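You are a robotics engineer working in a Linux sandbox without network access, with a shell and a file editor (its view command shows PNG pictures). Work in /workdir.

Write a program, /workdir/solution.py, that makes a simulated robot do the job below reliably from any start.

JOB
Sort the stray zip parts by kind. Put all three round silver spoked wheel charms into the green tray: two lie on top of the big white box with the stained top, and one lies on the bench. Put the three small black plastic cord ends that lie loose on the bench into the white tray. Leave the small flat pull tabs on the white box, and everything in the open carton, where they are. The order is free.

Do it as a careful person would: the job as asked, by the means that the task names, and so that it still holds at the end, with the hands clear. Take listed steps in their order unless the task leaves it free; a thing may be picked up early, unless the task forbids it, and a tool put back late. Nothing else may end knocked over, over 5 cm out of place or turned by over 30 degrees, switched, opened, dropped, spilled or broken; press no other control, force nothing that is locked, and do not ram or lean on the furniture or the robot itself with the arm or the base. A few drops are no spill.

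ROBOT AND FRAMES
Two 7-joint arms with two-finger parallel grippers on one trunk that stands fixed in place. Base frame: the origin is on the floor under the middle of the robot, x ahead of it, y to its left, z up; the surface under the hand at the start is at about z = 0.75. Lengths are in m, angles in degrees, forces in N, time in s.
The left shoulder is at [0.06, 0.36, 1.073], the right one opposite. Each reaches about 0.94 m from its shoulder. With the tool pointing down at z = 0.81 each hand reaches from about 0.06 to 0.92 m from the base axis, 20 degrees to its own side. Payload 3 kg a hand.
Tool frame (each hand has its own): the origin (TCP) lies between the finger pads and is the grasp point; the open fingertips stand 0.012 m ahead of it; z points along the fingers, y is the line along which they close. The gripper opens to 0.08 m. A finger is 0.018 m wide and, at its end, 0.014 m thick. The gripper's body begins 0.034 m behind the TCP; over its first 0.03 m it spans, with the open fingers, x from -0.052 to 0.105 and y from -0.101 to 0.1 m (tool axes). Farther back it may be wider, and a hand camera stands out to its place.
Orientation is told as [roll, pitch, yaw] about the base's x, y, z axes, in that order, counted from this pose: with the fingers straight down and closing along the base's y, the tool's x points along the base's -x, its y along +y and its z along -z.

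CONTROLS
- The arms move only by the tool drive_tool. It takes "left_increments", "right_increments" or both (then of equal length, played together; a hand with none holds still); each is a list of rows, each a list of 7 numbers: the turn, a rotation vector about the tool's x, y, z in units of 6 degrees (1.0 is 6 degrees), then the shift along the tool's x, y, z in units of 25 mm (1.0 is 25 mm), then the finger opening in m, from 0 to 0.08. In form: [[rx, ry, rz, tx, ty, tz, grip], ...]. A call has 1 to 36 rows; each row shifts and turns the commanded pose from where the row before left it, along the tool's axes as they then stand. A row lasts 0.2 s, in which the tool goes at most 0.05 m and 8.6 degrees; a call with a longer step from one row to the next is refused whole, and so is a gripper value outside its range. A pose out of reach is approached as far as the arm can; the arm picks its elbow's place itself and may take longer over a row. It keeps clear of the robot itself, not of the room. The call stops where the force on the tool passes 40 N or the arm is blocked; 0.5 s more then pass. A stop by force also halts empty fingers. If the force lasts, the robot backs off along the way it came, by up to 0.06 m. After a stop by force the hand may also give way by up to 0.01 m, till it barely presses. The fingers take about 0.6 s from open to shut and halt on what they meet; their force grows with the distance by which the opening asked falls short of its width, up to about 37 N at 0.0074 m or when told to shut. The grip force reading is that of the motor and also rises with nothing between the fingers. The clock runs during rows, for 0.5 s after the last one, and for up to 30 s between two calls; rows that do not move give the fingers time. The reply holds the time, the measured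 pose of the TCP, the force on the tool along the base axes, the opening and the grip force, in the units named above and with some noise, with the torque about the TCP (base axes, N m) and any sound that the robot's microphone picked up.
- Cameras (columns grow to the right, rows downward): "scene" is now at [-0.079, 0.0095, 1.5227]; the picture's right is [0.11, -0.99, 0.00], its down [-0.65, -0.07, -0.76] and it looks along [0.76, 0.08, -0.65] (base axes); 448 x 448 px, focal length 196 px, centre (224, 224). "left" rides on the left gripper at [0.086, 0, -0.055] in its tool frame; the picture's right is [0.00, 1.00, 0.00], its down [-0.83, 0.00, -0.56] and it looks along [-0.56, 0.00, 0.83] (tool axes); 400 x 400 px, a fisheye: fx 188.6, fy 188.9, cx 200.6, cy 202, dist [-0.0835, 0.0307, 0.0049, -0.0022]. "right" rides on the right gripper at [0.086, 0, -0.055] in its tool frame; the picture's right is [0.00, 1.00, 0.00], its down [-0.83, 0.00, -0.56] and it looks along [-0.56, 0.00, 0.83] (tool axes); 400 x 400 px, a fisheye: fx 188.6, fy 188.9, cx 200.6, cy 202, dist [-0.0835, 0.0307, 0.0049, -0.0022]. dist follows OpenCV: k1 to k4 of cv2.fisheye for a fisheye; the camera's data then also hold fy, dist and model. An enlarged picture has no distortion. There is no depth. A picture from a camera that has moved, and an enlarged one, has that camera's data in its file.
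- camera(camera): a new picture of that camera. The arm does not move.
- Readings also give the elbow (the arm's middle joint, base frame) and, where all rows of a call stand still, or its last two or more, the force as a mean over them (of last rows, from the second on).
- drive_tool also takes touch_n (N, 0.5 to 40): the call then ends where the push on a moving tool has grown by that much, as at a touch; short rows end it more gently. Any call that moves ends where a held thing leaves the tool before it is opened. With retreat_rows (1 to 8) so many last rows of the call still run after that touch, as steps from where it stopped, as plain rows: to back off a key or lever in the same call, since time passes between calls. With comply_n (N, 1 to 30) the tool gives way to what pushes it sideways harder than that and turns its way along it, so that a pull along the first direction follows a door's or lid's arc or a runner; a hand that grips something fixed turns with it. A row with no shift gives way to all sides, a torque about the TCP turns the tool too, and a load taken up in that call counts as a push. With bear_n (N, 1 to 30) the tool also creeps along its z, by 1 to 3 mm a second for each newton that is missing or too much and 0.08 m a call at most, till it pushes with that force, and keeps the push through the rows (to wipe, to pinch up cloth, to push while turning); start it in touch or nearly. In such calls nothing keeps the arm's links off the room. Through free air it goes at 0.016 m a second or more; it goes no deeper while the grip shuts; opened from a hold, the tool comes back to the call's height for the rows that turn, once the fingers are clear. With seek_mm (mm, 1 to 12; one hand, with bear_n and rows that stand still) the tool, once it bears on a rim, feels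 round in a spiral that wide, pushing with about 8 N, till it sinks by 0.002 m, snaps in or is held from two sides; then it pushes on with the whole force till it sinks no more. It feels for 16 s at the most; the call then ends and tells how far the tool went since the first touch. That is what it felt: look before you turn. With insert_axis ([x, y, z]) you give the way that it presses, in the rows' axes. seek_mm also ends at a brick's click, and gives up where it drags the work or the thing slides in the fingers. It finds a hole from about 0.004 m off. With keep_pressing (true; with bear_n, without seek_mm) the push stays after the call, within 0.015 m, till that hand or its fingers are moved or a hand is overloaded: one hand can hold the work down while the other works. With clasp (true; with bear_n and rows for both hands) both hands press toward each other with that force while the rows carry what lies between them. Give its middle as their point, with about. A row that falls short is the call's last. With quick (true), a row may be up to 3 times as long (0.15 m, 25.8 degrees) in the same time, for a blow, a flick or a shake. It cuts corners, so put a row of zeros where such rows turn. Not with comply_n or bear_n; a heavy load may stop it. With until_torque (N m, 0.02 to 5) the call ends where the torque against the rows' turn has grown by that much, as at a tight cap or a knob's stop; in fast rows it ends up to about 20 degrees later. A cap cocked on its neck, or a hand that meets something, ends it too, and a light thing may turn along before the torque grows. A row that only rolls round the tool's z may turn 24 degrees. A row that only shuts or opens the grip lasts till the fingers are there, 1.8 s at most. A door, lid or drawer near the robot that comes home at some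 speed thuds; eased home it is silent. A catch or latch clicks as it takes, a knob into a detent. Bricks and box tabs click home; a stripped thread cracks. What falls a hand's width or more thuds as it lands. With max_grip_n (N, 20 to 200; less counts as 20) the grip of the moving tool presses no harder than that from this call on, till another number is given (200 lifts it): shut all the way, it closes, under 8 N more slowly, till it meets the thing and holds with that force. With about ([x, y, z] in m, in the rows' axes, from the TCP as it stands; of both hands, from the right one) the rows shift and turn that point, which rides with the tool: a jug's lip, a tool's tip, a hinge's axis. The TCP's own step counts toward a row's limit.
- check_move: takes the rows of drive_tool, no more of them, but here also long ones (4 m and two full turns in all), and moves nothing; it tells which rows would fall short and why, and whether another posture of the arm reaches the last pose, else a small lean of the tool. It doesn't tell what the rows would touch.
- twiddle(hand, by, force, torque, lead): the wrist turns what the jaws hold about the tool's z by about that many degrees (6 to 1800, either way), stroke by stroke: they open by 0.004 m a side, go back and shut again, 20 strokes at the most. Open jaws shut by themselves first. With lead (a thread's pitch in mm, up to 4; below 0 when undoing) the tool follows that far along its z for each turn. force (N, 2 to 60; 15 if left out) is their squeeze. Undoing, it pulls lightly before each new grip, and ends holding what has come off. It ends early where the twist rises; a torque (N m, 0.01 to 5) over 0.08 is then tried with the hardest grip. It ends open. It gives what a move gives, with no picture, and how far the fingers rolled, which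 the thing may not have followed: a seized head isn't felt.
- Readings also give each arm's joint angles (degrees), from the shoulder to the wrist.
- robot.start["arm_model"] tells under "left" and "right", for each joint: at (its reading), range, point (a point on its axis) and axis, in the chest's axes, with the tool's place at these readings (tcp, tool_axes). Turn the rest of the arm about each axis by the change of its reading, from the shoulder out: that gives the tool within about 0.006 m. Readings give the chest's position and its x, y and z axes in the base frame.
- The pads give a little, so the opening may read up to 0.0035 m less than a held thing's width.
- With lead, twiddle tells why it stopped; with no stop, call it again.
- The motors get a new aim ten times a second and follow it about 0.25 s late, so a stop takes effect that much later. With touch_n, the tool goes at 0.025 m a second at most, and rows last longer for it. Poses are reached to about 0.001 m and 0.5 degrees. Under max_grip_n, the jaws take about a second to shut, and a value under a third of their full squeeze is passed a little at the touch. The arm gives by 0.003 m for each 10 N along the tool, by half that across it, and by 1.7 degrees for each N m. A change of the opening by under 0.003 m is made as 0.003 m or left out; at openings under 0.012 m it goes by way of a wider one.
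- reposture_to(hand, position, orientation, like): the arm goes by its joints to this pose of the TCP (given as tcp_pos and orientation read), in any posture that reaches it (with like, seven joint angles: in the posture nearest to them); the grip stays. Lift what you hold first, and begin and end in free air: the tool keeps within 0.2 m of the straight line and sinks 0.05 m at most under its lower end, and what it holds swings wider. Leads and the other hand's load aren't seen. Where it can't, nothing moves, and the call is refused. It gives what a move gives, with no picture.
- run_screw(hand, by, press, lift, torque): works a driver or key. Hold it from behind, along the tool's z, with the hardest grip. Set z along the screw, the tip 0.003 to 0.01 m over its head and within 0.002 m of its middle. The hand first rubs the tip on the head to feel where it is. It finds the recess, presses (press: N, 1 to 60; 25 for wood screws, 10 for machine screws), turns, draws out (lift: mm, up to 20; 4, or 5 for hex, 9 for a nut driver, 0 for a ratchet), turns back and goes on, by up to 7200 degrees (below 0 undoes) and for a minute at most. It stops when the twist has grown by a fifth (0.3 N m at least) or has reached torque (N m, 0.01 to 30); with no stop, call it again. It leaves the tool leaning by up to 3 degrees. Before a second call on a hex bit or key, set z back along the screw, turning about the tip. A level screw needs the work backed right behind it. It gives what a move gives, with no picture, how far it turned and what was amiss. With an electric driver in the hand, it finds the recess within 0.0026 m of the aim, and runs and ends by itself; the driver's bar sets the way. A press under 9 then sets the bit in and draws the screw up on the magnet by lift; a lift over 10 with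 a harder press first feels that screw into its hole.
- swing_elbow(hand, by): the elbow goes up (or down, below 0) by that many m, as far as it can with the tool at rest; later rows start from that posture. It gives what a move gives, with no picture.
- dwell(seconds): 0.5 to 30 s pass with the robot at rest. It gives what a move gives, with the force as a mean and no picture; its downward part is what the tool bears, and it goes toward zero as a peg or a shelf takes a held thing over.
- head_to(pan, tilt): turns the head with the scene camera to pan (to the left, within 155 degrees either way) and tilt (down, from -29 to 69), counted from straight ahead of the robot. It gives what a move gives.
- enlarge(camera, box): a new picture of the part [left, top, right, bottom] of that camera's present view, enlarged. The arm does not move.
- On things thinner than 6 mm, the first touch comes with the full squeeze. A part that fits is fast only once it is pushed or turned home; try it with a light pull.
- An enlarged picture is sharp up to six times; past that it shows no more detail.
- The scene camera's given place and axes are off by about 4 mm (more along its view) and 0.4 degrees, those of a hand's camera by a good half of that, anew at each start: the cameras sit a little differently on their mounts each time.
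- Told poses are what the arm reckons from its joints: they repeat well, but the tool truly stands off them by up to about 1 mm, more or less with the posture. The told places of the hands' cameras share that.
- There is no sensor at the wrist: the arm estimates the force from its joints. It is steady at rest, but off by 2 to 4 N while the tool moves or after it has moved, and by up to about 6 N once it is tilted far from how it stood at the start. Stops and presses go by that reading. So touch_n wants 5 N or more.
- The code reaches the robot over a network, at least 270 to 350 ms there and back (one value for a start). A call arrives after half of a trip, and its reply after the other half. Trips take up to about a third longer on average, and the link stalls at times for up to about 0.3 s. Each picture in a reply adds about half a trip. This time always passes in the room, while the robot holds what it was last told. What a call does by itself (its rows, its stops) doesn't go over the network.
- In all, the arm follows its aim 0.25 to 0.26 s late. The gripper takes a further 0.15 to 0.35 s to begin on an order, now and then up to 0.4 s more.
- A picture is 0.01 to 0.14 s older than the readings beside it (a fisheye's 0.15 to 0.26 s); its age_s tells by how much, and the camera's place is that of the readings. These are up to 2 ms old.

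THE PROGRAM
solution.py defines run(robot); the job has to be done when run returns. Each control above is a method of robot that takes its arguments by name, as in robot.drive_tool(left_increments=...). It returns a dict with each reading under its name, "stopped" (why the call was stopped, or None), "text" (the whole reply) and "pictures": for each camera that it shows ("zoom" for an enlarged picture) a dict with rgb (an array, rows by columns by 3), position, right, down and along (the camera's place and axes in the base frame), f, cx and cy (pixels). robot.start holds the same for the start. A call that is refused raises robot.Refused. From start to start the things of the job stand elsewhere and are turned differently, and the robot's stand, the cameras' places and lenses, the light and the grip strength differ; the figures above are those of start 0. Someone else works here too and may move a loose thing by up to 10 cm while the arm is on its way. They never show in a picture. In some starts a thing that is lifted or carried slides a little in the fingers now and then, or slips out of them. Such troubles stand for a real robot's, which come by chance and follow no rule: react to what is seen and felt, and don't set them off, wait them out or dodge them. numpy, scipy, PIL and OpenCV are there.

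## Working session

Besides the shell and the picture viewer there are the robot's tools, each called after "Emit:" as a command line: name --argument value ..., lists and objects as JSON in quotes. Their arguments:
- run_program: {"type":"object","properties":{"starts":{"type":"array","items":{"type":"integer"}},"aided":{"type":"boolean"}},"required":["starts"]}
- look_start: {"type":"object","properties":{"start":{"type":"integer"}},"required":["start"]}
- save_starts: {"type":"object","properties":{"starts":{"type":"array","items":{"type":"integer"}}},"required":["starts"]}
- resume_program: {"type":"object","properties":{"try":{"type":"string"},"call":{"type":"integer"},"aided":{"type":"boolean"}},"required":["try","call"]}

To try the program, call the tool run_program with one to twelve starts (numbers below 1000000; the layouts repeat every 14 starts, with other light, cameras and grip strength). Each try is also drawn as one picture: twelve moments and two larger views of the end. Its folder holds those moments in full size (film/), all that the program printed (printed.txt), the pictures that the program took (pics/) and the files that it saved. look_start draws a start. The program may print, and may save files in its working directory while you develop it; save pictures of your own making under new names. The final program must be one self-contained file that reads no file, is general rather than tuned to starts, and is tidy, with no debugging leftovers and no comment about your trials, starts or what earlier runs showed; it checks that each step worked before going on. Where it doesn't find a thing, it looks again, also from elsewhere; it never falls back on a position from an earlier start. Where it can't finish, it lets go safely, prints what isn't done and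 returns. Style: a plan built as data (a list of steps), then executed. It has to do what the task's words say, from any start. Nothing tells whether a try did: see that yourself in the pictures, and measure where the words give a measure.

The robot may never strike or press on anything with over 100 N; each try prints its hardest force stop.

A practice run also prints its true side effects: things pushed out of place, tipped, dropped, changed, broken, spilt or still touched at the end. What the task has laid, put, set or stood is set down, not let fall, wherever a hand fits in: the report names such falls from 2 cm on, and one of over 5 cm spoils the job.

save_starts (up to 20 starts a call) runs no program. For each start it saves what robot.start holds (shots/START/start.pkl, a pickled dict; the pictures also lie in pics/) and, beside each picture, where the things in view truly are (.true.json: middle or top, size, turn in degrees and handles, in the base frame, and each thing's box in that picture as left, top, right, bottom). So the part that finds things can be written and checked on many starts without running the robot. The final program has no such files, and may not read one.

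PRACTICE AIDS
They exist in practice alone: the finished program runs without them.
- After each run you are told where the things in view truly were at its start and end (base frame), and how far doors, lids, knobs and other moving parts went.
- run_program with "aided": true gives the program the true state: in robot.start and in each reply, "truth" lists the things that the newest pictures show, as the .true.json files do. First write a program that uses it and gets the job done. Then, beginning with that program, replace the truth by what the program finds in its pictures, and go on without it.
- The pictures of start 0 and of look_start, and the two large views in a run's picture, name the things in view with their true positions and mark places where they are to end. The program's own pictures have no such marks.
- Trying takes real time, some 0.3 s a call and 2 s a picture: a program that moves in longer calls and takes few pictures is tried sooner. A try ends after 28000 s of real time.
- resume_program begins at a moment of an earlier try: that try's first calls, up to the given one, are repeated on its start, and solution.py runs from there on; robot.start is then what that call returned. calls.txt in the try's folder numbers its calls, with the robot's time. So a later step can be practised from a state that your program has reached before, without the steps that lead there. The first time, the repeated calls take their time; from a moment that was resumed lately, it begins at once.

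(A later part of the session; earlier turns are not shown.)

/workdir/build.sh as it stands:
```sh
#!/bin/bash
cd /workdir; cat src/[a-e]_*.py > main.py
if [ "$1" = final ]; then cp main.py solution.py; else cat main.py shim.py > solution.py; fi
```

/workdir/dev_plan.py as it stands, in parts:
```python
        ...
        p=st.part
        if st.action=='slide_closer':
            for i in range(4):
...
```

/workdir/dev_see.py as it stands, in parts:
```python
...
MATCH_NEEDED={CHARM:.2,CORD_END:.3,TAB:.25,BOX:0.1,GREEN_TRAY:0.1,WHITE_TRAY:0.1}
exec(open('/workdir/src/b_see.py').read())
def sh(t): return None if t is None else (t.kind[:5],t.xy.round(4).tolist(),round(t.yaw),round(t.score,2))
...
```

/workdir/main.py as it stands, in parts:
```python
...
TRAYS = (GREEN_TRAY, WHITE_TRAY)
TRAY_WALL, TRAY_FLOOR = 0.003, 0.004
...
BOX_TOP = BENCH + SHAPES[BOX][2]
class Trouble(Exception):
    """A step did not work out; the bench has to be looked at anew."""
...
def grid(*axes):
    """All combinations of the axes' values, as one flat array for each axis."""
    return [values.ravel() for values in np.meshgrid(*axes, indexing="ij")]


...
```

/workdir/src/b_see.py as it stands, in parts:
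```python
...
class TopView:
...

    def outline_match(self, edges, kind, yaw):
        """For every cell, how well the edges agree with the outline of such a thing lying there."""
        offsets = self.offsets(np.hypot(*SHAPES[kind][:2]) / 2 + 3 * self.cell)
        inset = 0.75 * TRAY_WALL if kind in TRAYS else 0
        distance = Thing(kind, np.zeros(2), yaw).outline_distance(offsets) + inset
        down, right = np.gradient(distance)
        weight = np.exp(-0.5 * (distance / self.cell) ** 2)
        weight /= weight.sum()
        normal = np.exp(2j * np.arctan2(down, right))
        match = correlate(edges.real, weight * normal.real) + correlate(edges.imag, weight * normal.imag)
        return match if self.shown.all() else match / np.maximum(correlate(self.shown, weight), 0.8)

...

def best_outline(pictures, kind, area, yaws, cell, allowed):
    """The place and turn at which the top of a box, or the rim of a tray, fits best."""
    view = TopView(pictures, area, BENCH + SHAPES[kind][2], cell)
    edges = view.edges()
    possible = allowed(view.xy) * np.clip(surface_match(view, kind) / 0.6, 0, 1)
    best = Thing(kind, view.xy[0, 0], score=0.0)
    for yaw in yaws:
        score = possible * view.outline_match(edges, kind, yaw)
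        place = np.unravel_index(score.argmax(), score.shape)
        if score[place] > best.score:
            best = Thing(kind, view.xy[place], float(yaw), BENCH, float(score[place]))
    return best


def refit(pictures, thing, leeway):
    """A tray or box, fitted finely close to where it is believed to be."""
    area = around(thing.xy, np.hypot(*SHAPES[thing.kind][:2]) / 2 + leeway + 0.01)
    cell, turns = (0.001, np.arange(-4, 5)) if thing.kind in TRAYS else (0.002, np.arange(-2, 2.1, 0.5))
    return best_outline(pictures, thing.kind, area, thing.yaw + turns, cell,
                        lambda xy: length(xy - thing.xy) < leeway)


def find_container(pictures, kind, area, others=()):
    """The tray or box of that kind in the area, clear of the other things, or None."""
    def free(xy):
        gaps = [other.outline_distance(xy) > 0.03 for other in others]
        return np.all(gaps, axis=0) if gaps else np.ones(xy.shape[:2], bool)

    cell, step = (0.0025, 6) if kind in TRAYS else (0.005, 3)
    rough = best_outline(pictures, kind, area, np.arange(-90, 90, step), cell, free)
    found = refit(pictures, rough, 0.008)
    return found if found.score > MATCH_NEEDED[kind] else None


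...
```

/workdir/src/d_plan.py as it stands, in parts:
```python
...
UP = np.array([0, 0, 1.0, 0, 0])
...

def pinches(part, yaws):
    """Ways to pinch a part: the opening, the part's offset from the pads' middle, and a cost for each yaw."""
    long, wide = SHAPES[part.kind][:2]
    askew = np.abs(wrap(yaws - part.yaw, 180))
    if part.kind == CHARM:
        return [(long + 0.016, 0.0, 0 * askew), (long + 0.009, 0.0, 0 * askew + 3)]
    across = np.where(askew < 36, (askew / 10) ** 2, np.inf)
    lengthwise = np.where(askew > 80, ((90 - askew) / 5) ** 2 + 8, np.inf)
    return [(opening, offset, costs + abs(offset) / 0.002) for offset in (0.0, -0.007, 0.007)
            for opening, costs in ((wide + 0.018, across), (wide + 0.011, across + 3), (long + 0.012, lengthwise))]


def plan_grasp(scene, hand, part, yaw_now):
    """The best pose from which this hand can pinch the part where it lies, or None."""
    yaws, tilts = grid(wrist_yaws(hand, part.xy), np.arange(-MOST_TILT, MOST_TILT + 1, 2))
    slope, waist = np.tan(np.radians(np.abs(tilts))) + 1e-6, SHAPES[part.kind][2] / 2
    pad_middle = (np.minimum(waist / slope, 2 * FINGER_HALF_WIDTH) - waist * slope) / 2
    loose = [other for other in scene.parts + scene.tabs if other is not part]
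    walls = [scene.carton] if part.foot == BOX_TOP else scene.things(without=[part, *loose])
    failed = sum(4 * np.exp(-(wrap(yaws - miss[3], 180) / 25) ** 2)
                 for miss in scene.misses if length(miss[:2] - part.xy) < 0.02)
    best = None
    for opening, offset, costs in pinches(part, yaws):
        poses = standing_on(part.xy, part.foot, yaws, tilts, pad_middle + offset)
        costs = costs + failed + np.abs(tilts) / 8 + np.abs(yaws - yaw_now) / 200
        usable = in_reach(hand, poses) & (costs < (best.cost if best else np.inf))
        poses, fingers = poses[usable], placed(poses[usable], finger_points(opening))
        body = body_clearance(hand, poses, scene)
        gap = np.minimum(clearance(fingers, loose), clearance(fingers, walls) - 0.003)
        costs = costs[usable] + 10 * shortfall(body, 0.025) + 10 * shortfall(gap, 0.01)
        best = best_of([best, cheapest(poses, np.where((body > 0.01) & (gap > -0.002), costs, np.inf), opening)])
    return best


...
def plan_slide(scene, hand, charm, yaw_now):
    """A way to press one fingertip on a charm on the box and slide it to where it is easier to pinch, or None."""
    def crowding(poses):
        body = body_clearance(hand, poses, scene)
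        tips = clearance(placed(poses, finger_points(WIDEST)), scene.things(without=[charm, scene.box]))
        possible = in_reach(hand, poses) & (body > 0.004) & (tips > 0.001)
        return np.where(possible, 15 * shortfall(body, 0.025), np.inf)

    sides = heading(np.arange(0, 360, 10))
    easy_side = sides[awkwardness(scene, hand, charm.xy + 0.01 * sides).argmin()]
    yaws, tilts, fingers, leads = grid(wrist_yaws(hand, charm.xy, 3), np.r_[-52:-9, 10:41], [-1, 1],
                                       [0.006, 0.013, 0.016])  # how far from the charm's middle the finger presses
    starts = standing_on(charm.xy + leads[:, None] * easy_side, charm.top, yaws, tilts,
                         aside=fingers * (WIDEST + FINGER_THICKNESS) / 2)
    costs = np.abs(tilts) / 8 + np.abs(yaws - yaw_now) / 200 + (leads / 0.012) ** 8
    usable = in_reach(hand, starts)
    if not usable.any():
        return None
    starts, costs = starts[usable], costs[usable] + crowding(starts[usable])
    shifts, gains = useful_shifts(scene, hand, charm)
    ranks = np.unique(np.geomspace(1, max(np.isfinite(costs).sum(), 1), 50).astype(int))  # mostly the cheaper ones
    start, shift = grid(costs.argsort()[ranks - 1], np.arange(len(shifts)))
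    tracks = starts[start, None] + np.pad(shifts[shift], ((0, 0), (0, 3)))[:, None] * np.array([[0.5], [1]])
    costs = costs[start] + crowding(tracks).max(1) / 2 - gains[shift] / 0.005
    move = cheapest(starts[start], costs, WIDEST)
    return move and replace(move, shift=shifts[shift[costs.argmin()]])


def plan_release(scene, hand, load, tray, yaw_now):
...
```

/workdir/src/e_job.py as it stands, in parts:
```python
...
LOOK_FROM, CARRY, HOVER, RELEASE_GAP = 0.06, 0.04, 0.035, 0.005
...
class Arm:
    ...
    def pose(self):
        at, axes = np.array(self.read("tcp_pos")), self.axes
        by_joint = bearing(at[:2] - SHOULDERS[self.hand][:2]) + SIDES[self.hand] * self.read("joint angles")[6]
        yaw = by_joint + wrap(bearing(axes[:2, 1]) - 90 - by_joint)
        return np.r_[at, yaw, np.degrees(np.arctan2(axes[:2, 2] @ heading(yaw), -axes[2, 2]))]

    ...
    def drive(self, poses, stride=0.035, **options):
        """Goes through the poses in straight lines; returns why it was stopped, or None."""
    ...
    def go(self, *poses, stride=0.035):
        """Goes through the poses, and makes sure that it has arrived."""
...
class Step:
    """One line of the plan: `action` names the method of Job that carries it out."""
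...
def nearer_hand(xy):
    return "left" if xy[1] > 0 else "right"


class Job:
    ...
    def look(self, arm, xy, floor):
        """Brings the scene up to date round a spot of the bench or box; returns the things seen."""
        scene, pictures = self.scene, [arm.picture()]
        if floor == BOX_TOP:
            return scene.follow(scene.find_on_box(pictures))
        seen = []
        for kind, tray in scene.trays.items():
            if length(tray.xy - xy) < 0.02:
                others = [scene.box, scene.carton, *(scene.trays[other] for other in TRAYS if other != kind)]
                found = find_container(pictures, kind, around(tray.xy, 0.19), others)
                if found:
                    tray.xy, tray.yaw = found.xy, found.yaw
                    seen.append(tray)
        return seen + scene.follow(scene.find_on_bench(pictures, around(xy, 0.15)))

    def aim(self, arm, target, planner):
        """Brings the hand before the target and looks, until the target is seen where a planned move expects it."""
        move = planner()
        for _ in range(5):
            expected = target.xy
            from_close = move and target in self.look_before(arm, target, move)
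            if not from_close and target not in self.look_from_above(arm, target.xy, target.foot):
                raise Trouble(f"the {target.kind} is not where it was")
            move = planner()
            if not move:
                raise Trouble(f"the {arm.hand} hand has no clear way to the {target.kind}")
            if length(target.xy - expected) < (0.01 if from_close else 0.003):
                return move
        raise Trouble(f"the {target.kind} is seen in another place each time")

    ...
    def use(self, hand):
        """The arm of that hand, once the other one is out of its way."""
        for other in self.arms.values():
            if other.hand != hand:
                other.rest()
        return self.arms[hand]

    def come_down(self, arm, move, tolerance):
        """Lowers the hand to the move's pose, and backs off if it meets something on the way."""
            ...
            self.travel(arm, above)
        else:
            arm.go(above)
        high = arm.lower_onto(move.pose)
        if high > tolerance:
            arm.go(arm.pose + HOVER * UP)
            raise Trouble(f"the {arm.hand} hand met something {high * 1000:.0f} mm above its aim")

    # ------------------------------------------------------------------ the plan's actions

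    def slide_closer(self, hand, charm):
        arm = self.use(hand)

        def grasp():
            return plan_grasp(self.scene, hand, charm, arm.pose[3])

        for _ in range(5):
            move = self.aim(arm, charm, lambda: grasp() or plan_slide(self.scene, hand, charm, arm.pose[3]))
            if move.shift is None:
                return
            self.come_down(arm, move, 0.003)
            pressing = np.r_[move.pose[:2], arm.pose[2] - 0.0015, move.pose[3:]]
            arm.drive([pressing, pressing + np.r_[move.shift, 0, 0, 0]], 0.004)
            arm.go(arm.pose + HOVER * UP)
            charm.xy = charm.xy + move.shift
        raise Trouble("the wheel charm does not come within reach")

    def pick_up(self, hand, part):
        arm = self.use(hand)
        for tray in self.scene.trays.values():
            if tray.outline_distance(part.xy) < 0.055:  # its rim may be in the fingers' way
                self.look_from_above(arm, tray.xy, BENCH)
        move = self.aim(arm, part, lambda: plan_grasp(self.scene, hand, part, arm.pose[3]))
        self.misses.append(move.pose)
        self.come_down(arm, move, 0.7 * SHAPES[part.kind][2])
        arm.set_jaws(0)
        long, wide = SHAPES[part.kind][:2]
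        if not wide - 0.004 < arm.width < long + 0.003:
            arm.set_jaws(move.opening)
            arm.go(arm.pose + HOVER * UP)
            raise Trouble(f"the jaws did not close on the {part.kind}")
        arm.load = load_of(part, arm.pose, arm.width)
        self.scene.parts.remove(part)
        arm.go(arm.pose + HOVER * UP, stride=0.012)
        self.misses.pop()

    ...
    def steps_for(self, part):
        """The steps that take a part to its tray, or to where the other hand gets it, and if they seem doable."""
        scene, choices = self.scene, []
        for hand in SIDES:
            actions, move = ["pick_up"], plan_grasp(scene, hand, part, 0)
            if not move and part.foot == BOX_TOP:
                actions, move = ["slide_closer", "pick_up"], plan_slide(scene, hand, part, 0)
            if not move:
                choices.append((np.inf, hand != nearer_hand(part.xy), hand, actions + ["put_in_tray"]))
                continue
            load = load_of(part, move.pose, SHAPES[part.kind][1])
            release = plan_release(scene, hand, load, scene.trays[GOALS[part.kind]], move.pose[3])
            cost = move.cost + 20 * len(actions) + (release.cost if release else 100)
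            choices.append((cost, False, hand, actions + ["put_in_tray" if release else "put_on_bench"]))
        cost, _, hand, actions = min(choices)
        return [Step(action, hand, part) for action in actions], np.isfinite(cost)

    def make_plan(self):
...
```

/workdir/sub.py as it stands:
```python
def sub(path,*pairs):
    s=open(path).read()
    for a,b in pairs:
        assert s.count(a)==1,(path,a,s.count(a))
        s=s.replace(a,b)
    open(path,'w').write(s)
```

```bash
cd /workdir && cp -r src /tmp/src_014 && python - <<'E'
from sub import sub
sub('src/b_see.py',
('''    def outline_match(self, edges, kind, yaw):
''','''    def outline_match(self, edges, kind, yaw, inset=0.0):
'''),
('''        inset = 0.75 * TRAY_WALL if kind in TRAYS else 0
''',''),
('''def best_outline(pictures, kind, area, yaws, cell, allowed):
''','''def best_outline(pictures, kind, area, yaws, insets, cell, allowed):
'''),
('''    for yaw in yaws:
        score = possible * view.outline_match(edges, kind, yaw)
''','''    for yaw, inset in zip(*grid(yaws, insets)):
        score = possible * view.outline_match(edges, kind, yaw, inset)
'''),
('''    cell, turns = (0.001, np.arange(-4, 5)) if thing.kind in TRAYS else (0.002, np.arange(-2, 2.1, 0.5))
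    return best_outline(pictures, thing.kind, area, thing.yaw + turns, cell,
''','''    if thing.kind in TRAYS:  # either edge of the rim may be the clearer one
        cell, turns, insets = 0.001, np.arange(-4, 5), [-0.001, 0.001, 0.0035]
    else:
        cell, turns, insets = 0.002, np.arange(-2, 2.1, 0.5), [0.0]
    return best_outline(pictures, thing.kind, area, thing.yaw + turns, insets, cell,
'''),
('''    cell, step = (0.0025, 6) if kind in TRAYS else (0.005, 3)
    rough = best_outline(pictures, kind, area, np.arange(-90, 90, step), cell, free)
    found = refit(pictures, rough, 0.008)
''','''    cell, step, inset = (0.0025, 6, 0.002) if kind in TRAYS else (0.005, 3, 0.0)
    rough = best_outline(pictures, kind, area, np.arange(-90, 90, step), [inset], cell, free)
    found = refit(pictures, rough, 0.012)
'''))
sub('src/d_plan.py',
('''def pinches(part, yaws):
''','''def lean_cost(tilts, yaws, yaw_now):
    """Upright fingers and little turning are best; a forward lean also flattens the camera's view."""
    return (np.abs(tilts) + np.maximum(tilts, 0)) / 8 + np.abs(yaws - yaw_now) / 200


def pinches(part, yaws):
'''),
('''        costs = costs + failed + np.abs(tilts) / 8 + np.abs(yaws - yaw_now) / 200
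''','''        costs = costs + failed + lean_cost(tilts, yaws, yaw_now)
'''),
('''    costs = np.abs(tilts) / 8 + np.abs(yaws - yaw_now) / 200 + (leads / 0.012) ** 8
''','''    costs = lean_cost(tilts, yaws, yaw_now) + (leads / 0.012) ** 8
'''),
('''    return move and replace(move, shift=shifts[shift[costs.argmin()]])

''','''    return move and replace(move, cost=move.cost + 20, shift=shifts[shift[costs.argmin()]])


def plan_approach(scene, hand, part, yaw_now):
    """A pinch or else, for a charm on the box, a slide toward where it can be pinched; or None."""
    grasp = plan_grasp(scene, hand, part, yaw_now)
    return grasp if grasp or part.foot < BOX_TOP else plan_slide(scene, hand, part, yaw_now)

'''))
sub('src/e_job.py',
('''    # ------------------------------------------------------------------ the plan's actions

    def slide_closer(self, hand, charm):
        arm = self.use(hand)

        def grasp():
            return plan_grasp(self.scene, hand, charm, arm.pose[3])

        for _ in range(5):
            move = self.aim(arm, charm, lambda: grasp() or plan_slide(self.scene, hand, charm, arm.pose[3]))
            if move.shift is None:
                return
            self.come_down(arm, move, 0.003)
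            pressing = np.r_[move.pose[:2], arm.pose[2] - 0.0015, move.pose[3:]]
            arm.drive([pressing, pressing + np.r_[move.shift, 0, 0, 0]], 0.004)
            arm.go(arm.pose + HOVER * UP)
            charm.xy = charm.xy + move.shift
        raise Trouble("the wheel charm does not come within reach")

''','''    def approach(self, arm, part):
        """Returns the move that pinches a part, after sliding it closer with a fingertip if need be."""
        for _ in range(5):
            move = self.aim(arm, part, lambda: plan_approach(self.scene, arm.hand, part, arm.pose[3]))
            if move.shift is None:
                return move
            print(f"sliding the {part.kind} closer")
            self.come_down(arm, move, 0.003)
            pressing = np.r_[move.pose[:2], arm.pose[2] - 0.0015, move.pose[3:]]
            arm.drive([pressing, pressing + np.r_[move.shift, 0, 0, 0]], 0.004)
            arm.go(arm.pose + HOVER * UP)
            part.xy = part.xy + move.shift
        raise Trouble(f"the {part.kind} does not come within reach")

    # ------------------------------------------------------------------ the plan's actions

'''),
('''        move = self.aim(arm, part, lambda: plan_grasp(self.scene, hand, part, arm.pose[3]))
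''','''        move = self.approach(arm, part)
'''),
('''            actions, move = ["pick_up"], plan_grasp(scene, hand, part, 0)
            if not move and part.foot == BOX_TOP:
                actions, move = ["slide_closer", "pick_up"], plan_slide(scene, hand, part, 0)
            if not move:
                choices.append((np.inf, hand != nearer_hand(part.xy), hand, actions + ["put_in_tray"]))
                continue
''','''            move = plan_approach(scene, hand, part, 0)
            if not move:
                choices.append((np.inf, hand != nearer_hand(part.xy), hand, "put_in_tray"))
                continue
'''),
('''            cost = move.cost + 20 * len(actions) + (release.cost if release else 100)
            choices.append((cost, False, hand, actions + ["put_in_tray" if release else "put_on_bench"]))
        cost, _, hand, actions = min(choices)
        return [Step(action, hand, part) for action in actions], np.isfinite(cost)
''','''            cost = move.cost + (release.cost if release else 100)
            choices.append((cost, False, hand, "put_in_tray" if release else "put_on_bench"))
        cost, _, hand, put_down = min(choices)
        return [Step("pick_up", hand, part), Step(put_down, hand, part)], np.isfinite(cost)
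'''),
('''                others = [scene.box, scene.carton, *(scene.trays[other] for other in TRAYS if other != kind)]
''','''                others = [scene.box, scene.carton, *(scene.trays[other] for other in TRAYS if other != kind)]
'''))
sub('dev_plan.py',("        if st.action=='slide_closer':","        if st.action=='pick_up' and p.foot==BOX_TOP:"))
E
./build.sh; awk 'length>115{print FILENAME":"FNR": "length}' src/*.py; sed -E 's/, /,/g; s/ F \[[^]]*\]//; s/ +$//' runs/014_start58/printed.txt | grep -A16 "no clear way" | cut -c1-200; (python dev_plan.py 0 1 2 3 4 5 6 > /tmp/a.txt &  python dev_plan.py 7 8 9 10 11 12 13 > /tmp/b.txt; wait); cat /tmp/a.txt /tmp/b.txt | grep -v cord | cut -c1-150
```

```text
src/e_job.py:243: 116
the right hand has no clear way to the wheel charm
   #53 t155.6 r 5 - [0.8309,-0.0914,0.9992] [0.0,42.0,-173.5] w 0.0493 e -0.332 q [-2,42,25,84,-60,23,-126]
   #54 t159.7 r repos - [0.5195,-0.2997,1.2796] [0.2,-0.1,0.0] w 0.0493 e -0.356 q [4,-16,3,105,1,91,7]
   SLOW drive_tool 13
   #62 t178.6 r 24 - [0.8126,-0.0325,1.0088] [0.2,11.7,159.2] w 0.0493 e -0.233 q [20,60,14,37,-22,76,-129]
  SURVEY 11.9s [('whitex',0.8727,-0.0503,-3,0.75,0.54),('carton',0.8717,-0.3407,-3,0.75,1.0),('greeny',0.566,0.135,5,0.75,0.95),('whitey',0.6035,-0.145,7,0.75,0.91)]
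   parts [('cord d',0.5503,-0.0366,-169,0.75,0.73),('cord d',0.648,-0.0672,170,0.75,0.72),('cord d',0.6172,0.0009,176,0.75,0.71),('wheelm',0.6015,0.1395,0,0.754,0.69),('wheelm',0.9231,-0.0736,0,0.84,0
   tabs [(0.8427,-0.1673,160,0.84,0.67),(0.9047,-0.1173,10,0.84,0.67),(0.9017,-0.1423,60,0.84,0.63)]
pick_up: wheel charm,right hand
   SLOW drive_tool 12
   #64 t192.2 r 8 - [0.8819,-0.079,0.9001] [0.2,42.2,-173.9] w 0.0493 e -0.278 q [14,59,6,66,-42,17,-134]
  LOOK #65 2.1s [ 0.9231 -0.0736] [('wheelm',0.9248,-0.0705,0,0.84,0.64)]
  MOVE [0.9225,-0.0705,0.8548,180.5082,-46.0] 0.049 8.82 None
   #66 t196.1 r 2 - [0.9218,-0.0697,0.8902] [-0.2,45.8,-179.5] w 0.0493 e -0.26 q [17,74,4,42,-40,24,-134]
   #67 t198.3 r 7 T [0.9232,-0.071,0.8597] [0.4,46.4,-179.1] w 0.0493 e -0.258 q [17,80,4,35,-39,24,-134]
   #68 t200.5 r 10 T [0.9233,-0.071,0.8557] [-0.3,46.2,-179.7] w 0.0493 e -0.259 q [17,81,4,34,-39,24,-134] stopped in row 7 (right hand): touch
   #69 t202.7 r 2 - [0.9233,-0.0712,0.8558] [-0.2,46.2,-179.6] w 0.0313 e -0.259 q [17,81,4,34,-39,24,-134]
== 0 9.4 s 6 parts 6
   l whee [0.52  0.259] [18.  0.] 0.049 0.2 -> [0.325>0.325] [-0.031  0.   ] [45.  0.] -3.1
   r whee [ 0.835 -0.05 ] [184. -10.] 0.049 2.2 -> [0.247>0.247] [0.031 0.   ] [225.   0.] -3.9
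   r whee [0.899 0.001] [191. -46.] 0.049 6.7 -> [0.291>0.291] [-0.    -0.018] [135. -36.] 2.9
== 1 13.8 s 6 parts 6
   l whee [0.607 0.255] [1. 0.] 0.049 0.1 -> [0.365>0.365] [ 0.031 -0.   ] [4. 0.] -3.3
   r whee [ 0.892 -0.026] [190. -34.] 0.049 5.2 -> [0.276>0.276] [-0.031  0.   ] [184. -12.] -4.3
   l whee [0.907 0.081] [-186.  -32.] 0.049 4.9 -> [0.320>0.320] [ 0.    -0.018] [-86. -30.] 3.0
== 2 12.6 s 6 parts 6
   l whee [0.573 0.044] [-50.   0.] 0.049 0.4 -> [0.145>0.145] [-0.031 -0.   ] [5. 0.] -2.8
   r whee [ 0.77  -0.122] [-77.   0.] 0.049 0.4 -> [0.081>0.081] [ 0.031 -0.   ] [5. 0.] -2.5
   r whee [ 0.921 -0.072] [192. -40.] 0.049 7.8 -> [0.162>0.162] [-0.     0.018] [ 95. -24.] 3.4
== 3 11.7 s 6 parts 6
   l whee [0.628 0.176] [18.  0.] 0.049 0.1 -> [0.230>0.230] [-0.031 -0.   ] [-48.   0.] -2.7
   r whee [ 0.771 -0.137] [-79.   0.] 0.049 1.3 -> [0.139>0.139] [0.031 0.   ] [132.   6.] -0.9
  slide [ 0.848 -0.13 ] [-188.  -41.] [-0.04   0.069] 2.7 0.024
   l whee [ 0.808 -0.061] [-197.  -18.] 0.049 3.2 -> [0.184>0.184] [-0.     0.018] [-153.    0.] 3.1
== 4 13.5 s 6 parts 6
   l whee [ 0.703 -0.082] [1. 0.] 0.049 0.2 -> [0.035>0.035] [ 0.031 -0.   ] [-71.   0.] -2.6
   l whee [0.867 0.007] [-198.  -26.] 0.049 4.2 -> [0.198>0.198] [-0.031  0.   ] [-71.  -6.] -3.2
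  slide [ 0.905 -0.127] [180. -31.] [-0.04   0.057] 12.4 0.022
   r whee [ 0.865 -0.07 ] [182. -18.] 0.049 3.2 -> [0.145>0.145] [-0.    -0.018] [199. -30.] 2.2
== 5 9.0 s 6 parts 6
   l whee [ 0.651 -0.075] [-42.   0.] 0.049 0.3 -> [0.088>0.088] [0.031 0.   ] [-103.    0.] -2.8
   r whee [ 0.779 -0.045] [-0.  0.] 0.049 0.0 -> [0.185>0.185] [-0.015  0.   ] [32.  6.] -0.5
   l whee [0.783 0.033] [-0.  0.] 0.049 0.0 -> [0.251>0.251] [-0.     0.018] [-13. -12.] 6.1
== 6 6.9 s 6 parts 6
   l whee [0.632 0.088] [-1.  0.] 0.049 0.0 -> [0.254>0.254] [-0.031 -0.   ] [-19.   0.] -3.2
   r whee [ 0.779 -0.104] [-64.   0.] 0.049 0.3 -> [0.174>0.174] [ 0.031 -0.   ] [-19.   0.] -2.9
  slide [ 0.946 -0.148] [181. -49.] [-0.027  0.075] 27.6 0.009
   r whee [ 0.919 -0.073] [198. -38.] 0.049 7.5 -> [0.256>0.256] [0. 0.] [206. -24.] 3.2
== 7 11.5 s 6 parts 6
   r whee [ 0.62  -0.087] [2. 0.] 0.049 0.2 -> [0.024>0.050] [ 0.031 -0.   ] [82.  0.] -2.6
   l whee [0.778 0.059] [1. 0.] 0.049 0.0 -> [0.190>0.190] [-0.031 -0.   ] [-98.   0.] -2.4
   r whee [ 0.886 -0.013] [191. -34.] 0.049 5.2 -> [0.183>0.183] [ 0.    -0.018] [172. -30.] 2.1
== 8 11.9 s 6 parts 6
   l whee [ 0.641 -0.008] [-26.   0.] 0.049 0.1 -> [0.173>0.173] [-0.031 -0.   ] [-72.   0.] -2.9
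   r whee [ 0.836 -0.06 ] [171. -10.] 0.049 2.1 -> [0.251>0.251] [ 0.031 -0.   ] [108.   0.] -3.7
   l whee [0.911 0.058] [-188.  -38.] 0.049 5.7 -> [0.278>0.278] [0.    0.018] [-162.  -12.] 3.1
== 9 9.0 s 6 parts 6
   l whee [ 0.613 -0.157] [-1.  0.] 0.049 0.1 -> [0.066>0.066] [ 0.031 -0.   ] [-39.   0.] -3.0
   r whee [ 0.785 -0.107] [-71.   0.] 0.049 0.4 -> [0.199>0.199] [-0.031 -0.   ] [-24.   0.] -1.8
   r whee [ 0.834 -0.031] [191. -12.] 0.049 2.5 -> [0.275>0.275] [0.    0.018] [231. -18.] 2.8
== 10 13.3 s 6 parts 6
   l whee [ 0.499 -0.185] [3. 0.] 0.049 0.0 -> [0.060>0.060] [-0.031 -0.   ] [-53.   0.] -2.8
   r whee [ 0.819 -0.009] [193. -10.] 0.049 2.2 -> [0.137>0.137] [0.031 0.   ] [127.   0.] -3.5
   r whee [ 0.892 -0.089] [192. -24.] 0.049 4.0 -> [0.125>0.125] [ 0.    -0.018] [217. -30.] 2.2
== 11 8.9 s 6 parts 6
   r whee [0.621 0.09 ] [9. 0.] 0.049 0.1 -> [0.100>0.100] [-0.031  0.   ] [75. 18.] -0.8
   l whee [0.882 0.028] [-184.  -30.] 0.049 4.7 -> [0.204>0.132] [0.015 0.   ] [-150.  -18.] 0.2
   r whee [ 0.882 -0.118] [208. -18.] 0.049 3.3 -> [0.167>0.122] [0.031 0.   ] [45.  6.] 5.3
== 12 3.3 s 4 parts 4
   l whee [ 0.596 -0.076] [3. 0.] 0.049 0.0 -> [0.170>0.170] [-0.031  0.   ] [11.  0.] -3.3
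   l whee [0.865 0.029] [-196.  -22.] 0.049 3.7 -> [0.360>0.360] [ 0.031 -0.   ] [-169.    0.] -4.2
   r whee [ 0.902 -0.163] [139. -46.] 0.049 7.5 -> [0.278>0.278] [-0.    -0.018] [116. -18.] 3.2
== 13 10.1 s 6 parts 6
   l whee [0.512 0.055] [62.  0.] 0.049 0.4 -> [0.138>0.138] [-0.031 -0.   ] [1. 0.] -2.8
   r whee [ 0.772 -0.001] [3. 0.] 0.049 0.0 -> [0.123>0.123] [0.031 0.   ] [1. 0.] -3.3
   l whee [0.858 0.011] [-204.  -22.] 0.049 3.8 -> [0.155>0.155] [-0.     0.018] [-89. -30.] 3.1
```

```bash
cd /workdir && python - <<'E'
from sub import sub
sub('src/e_job.py',
('''        """Brings the hand before the target and looks, until the target is seen where a planned move expects it."""''',
 '''        """Brings the hand before the target and looks, until it is seen where a planned move expects it."""'''))
E
./build.sh; awk 'length>115{print FILENAME":"FNR": "length}' src/*.py; python -c "import solution"; cat brief.sh
```

```text
#!/bin/bash
for d in $(ls -dv runs/$1_*); do echo "== $d $(grep -c SURVEY $d/printed.txt) surveys $(grep CPU $d/printed.txt)"; grep -v -E "^ |^pick_up|^put_in|^CPU|^$" $d/printed.txt | cut -c1-150; done
```

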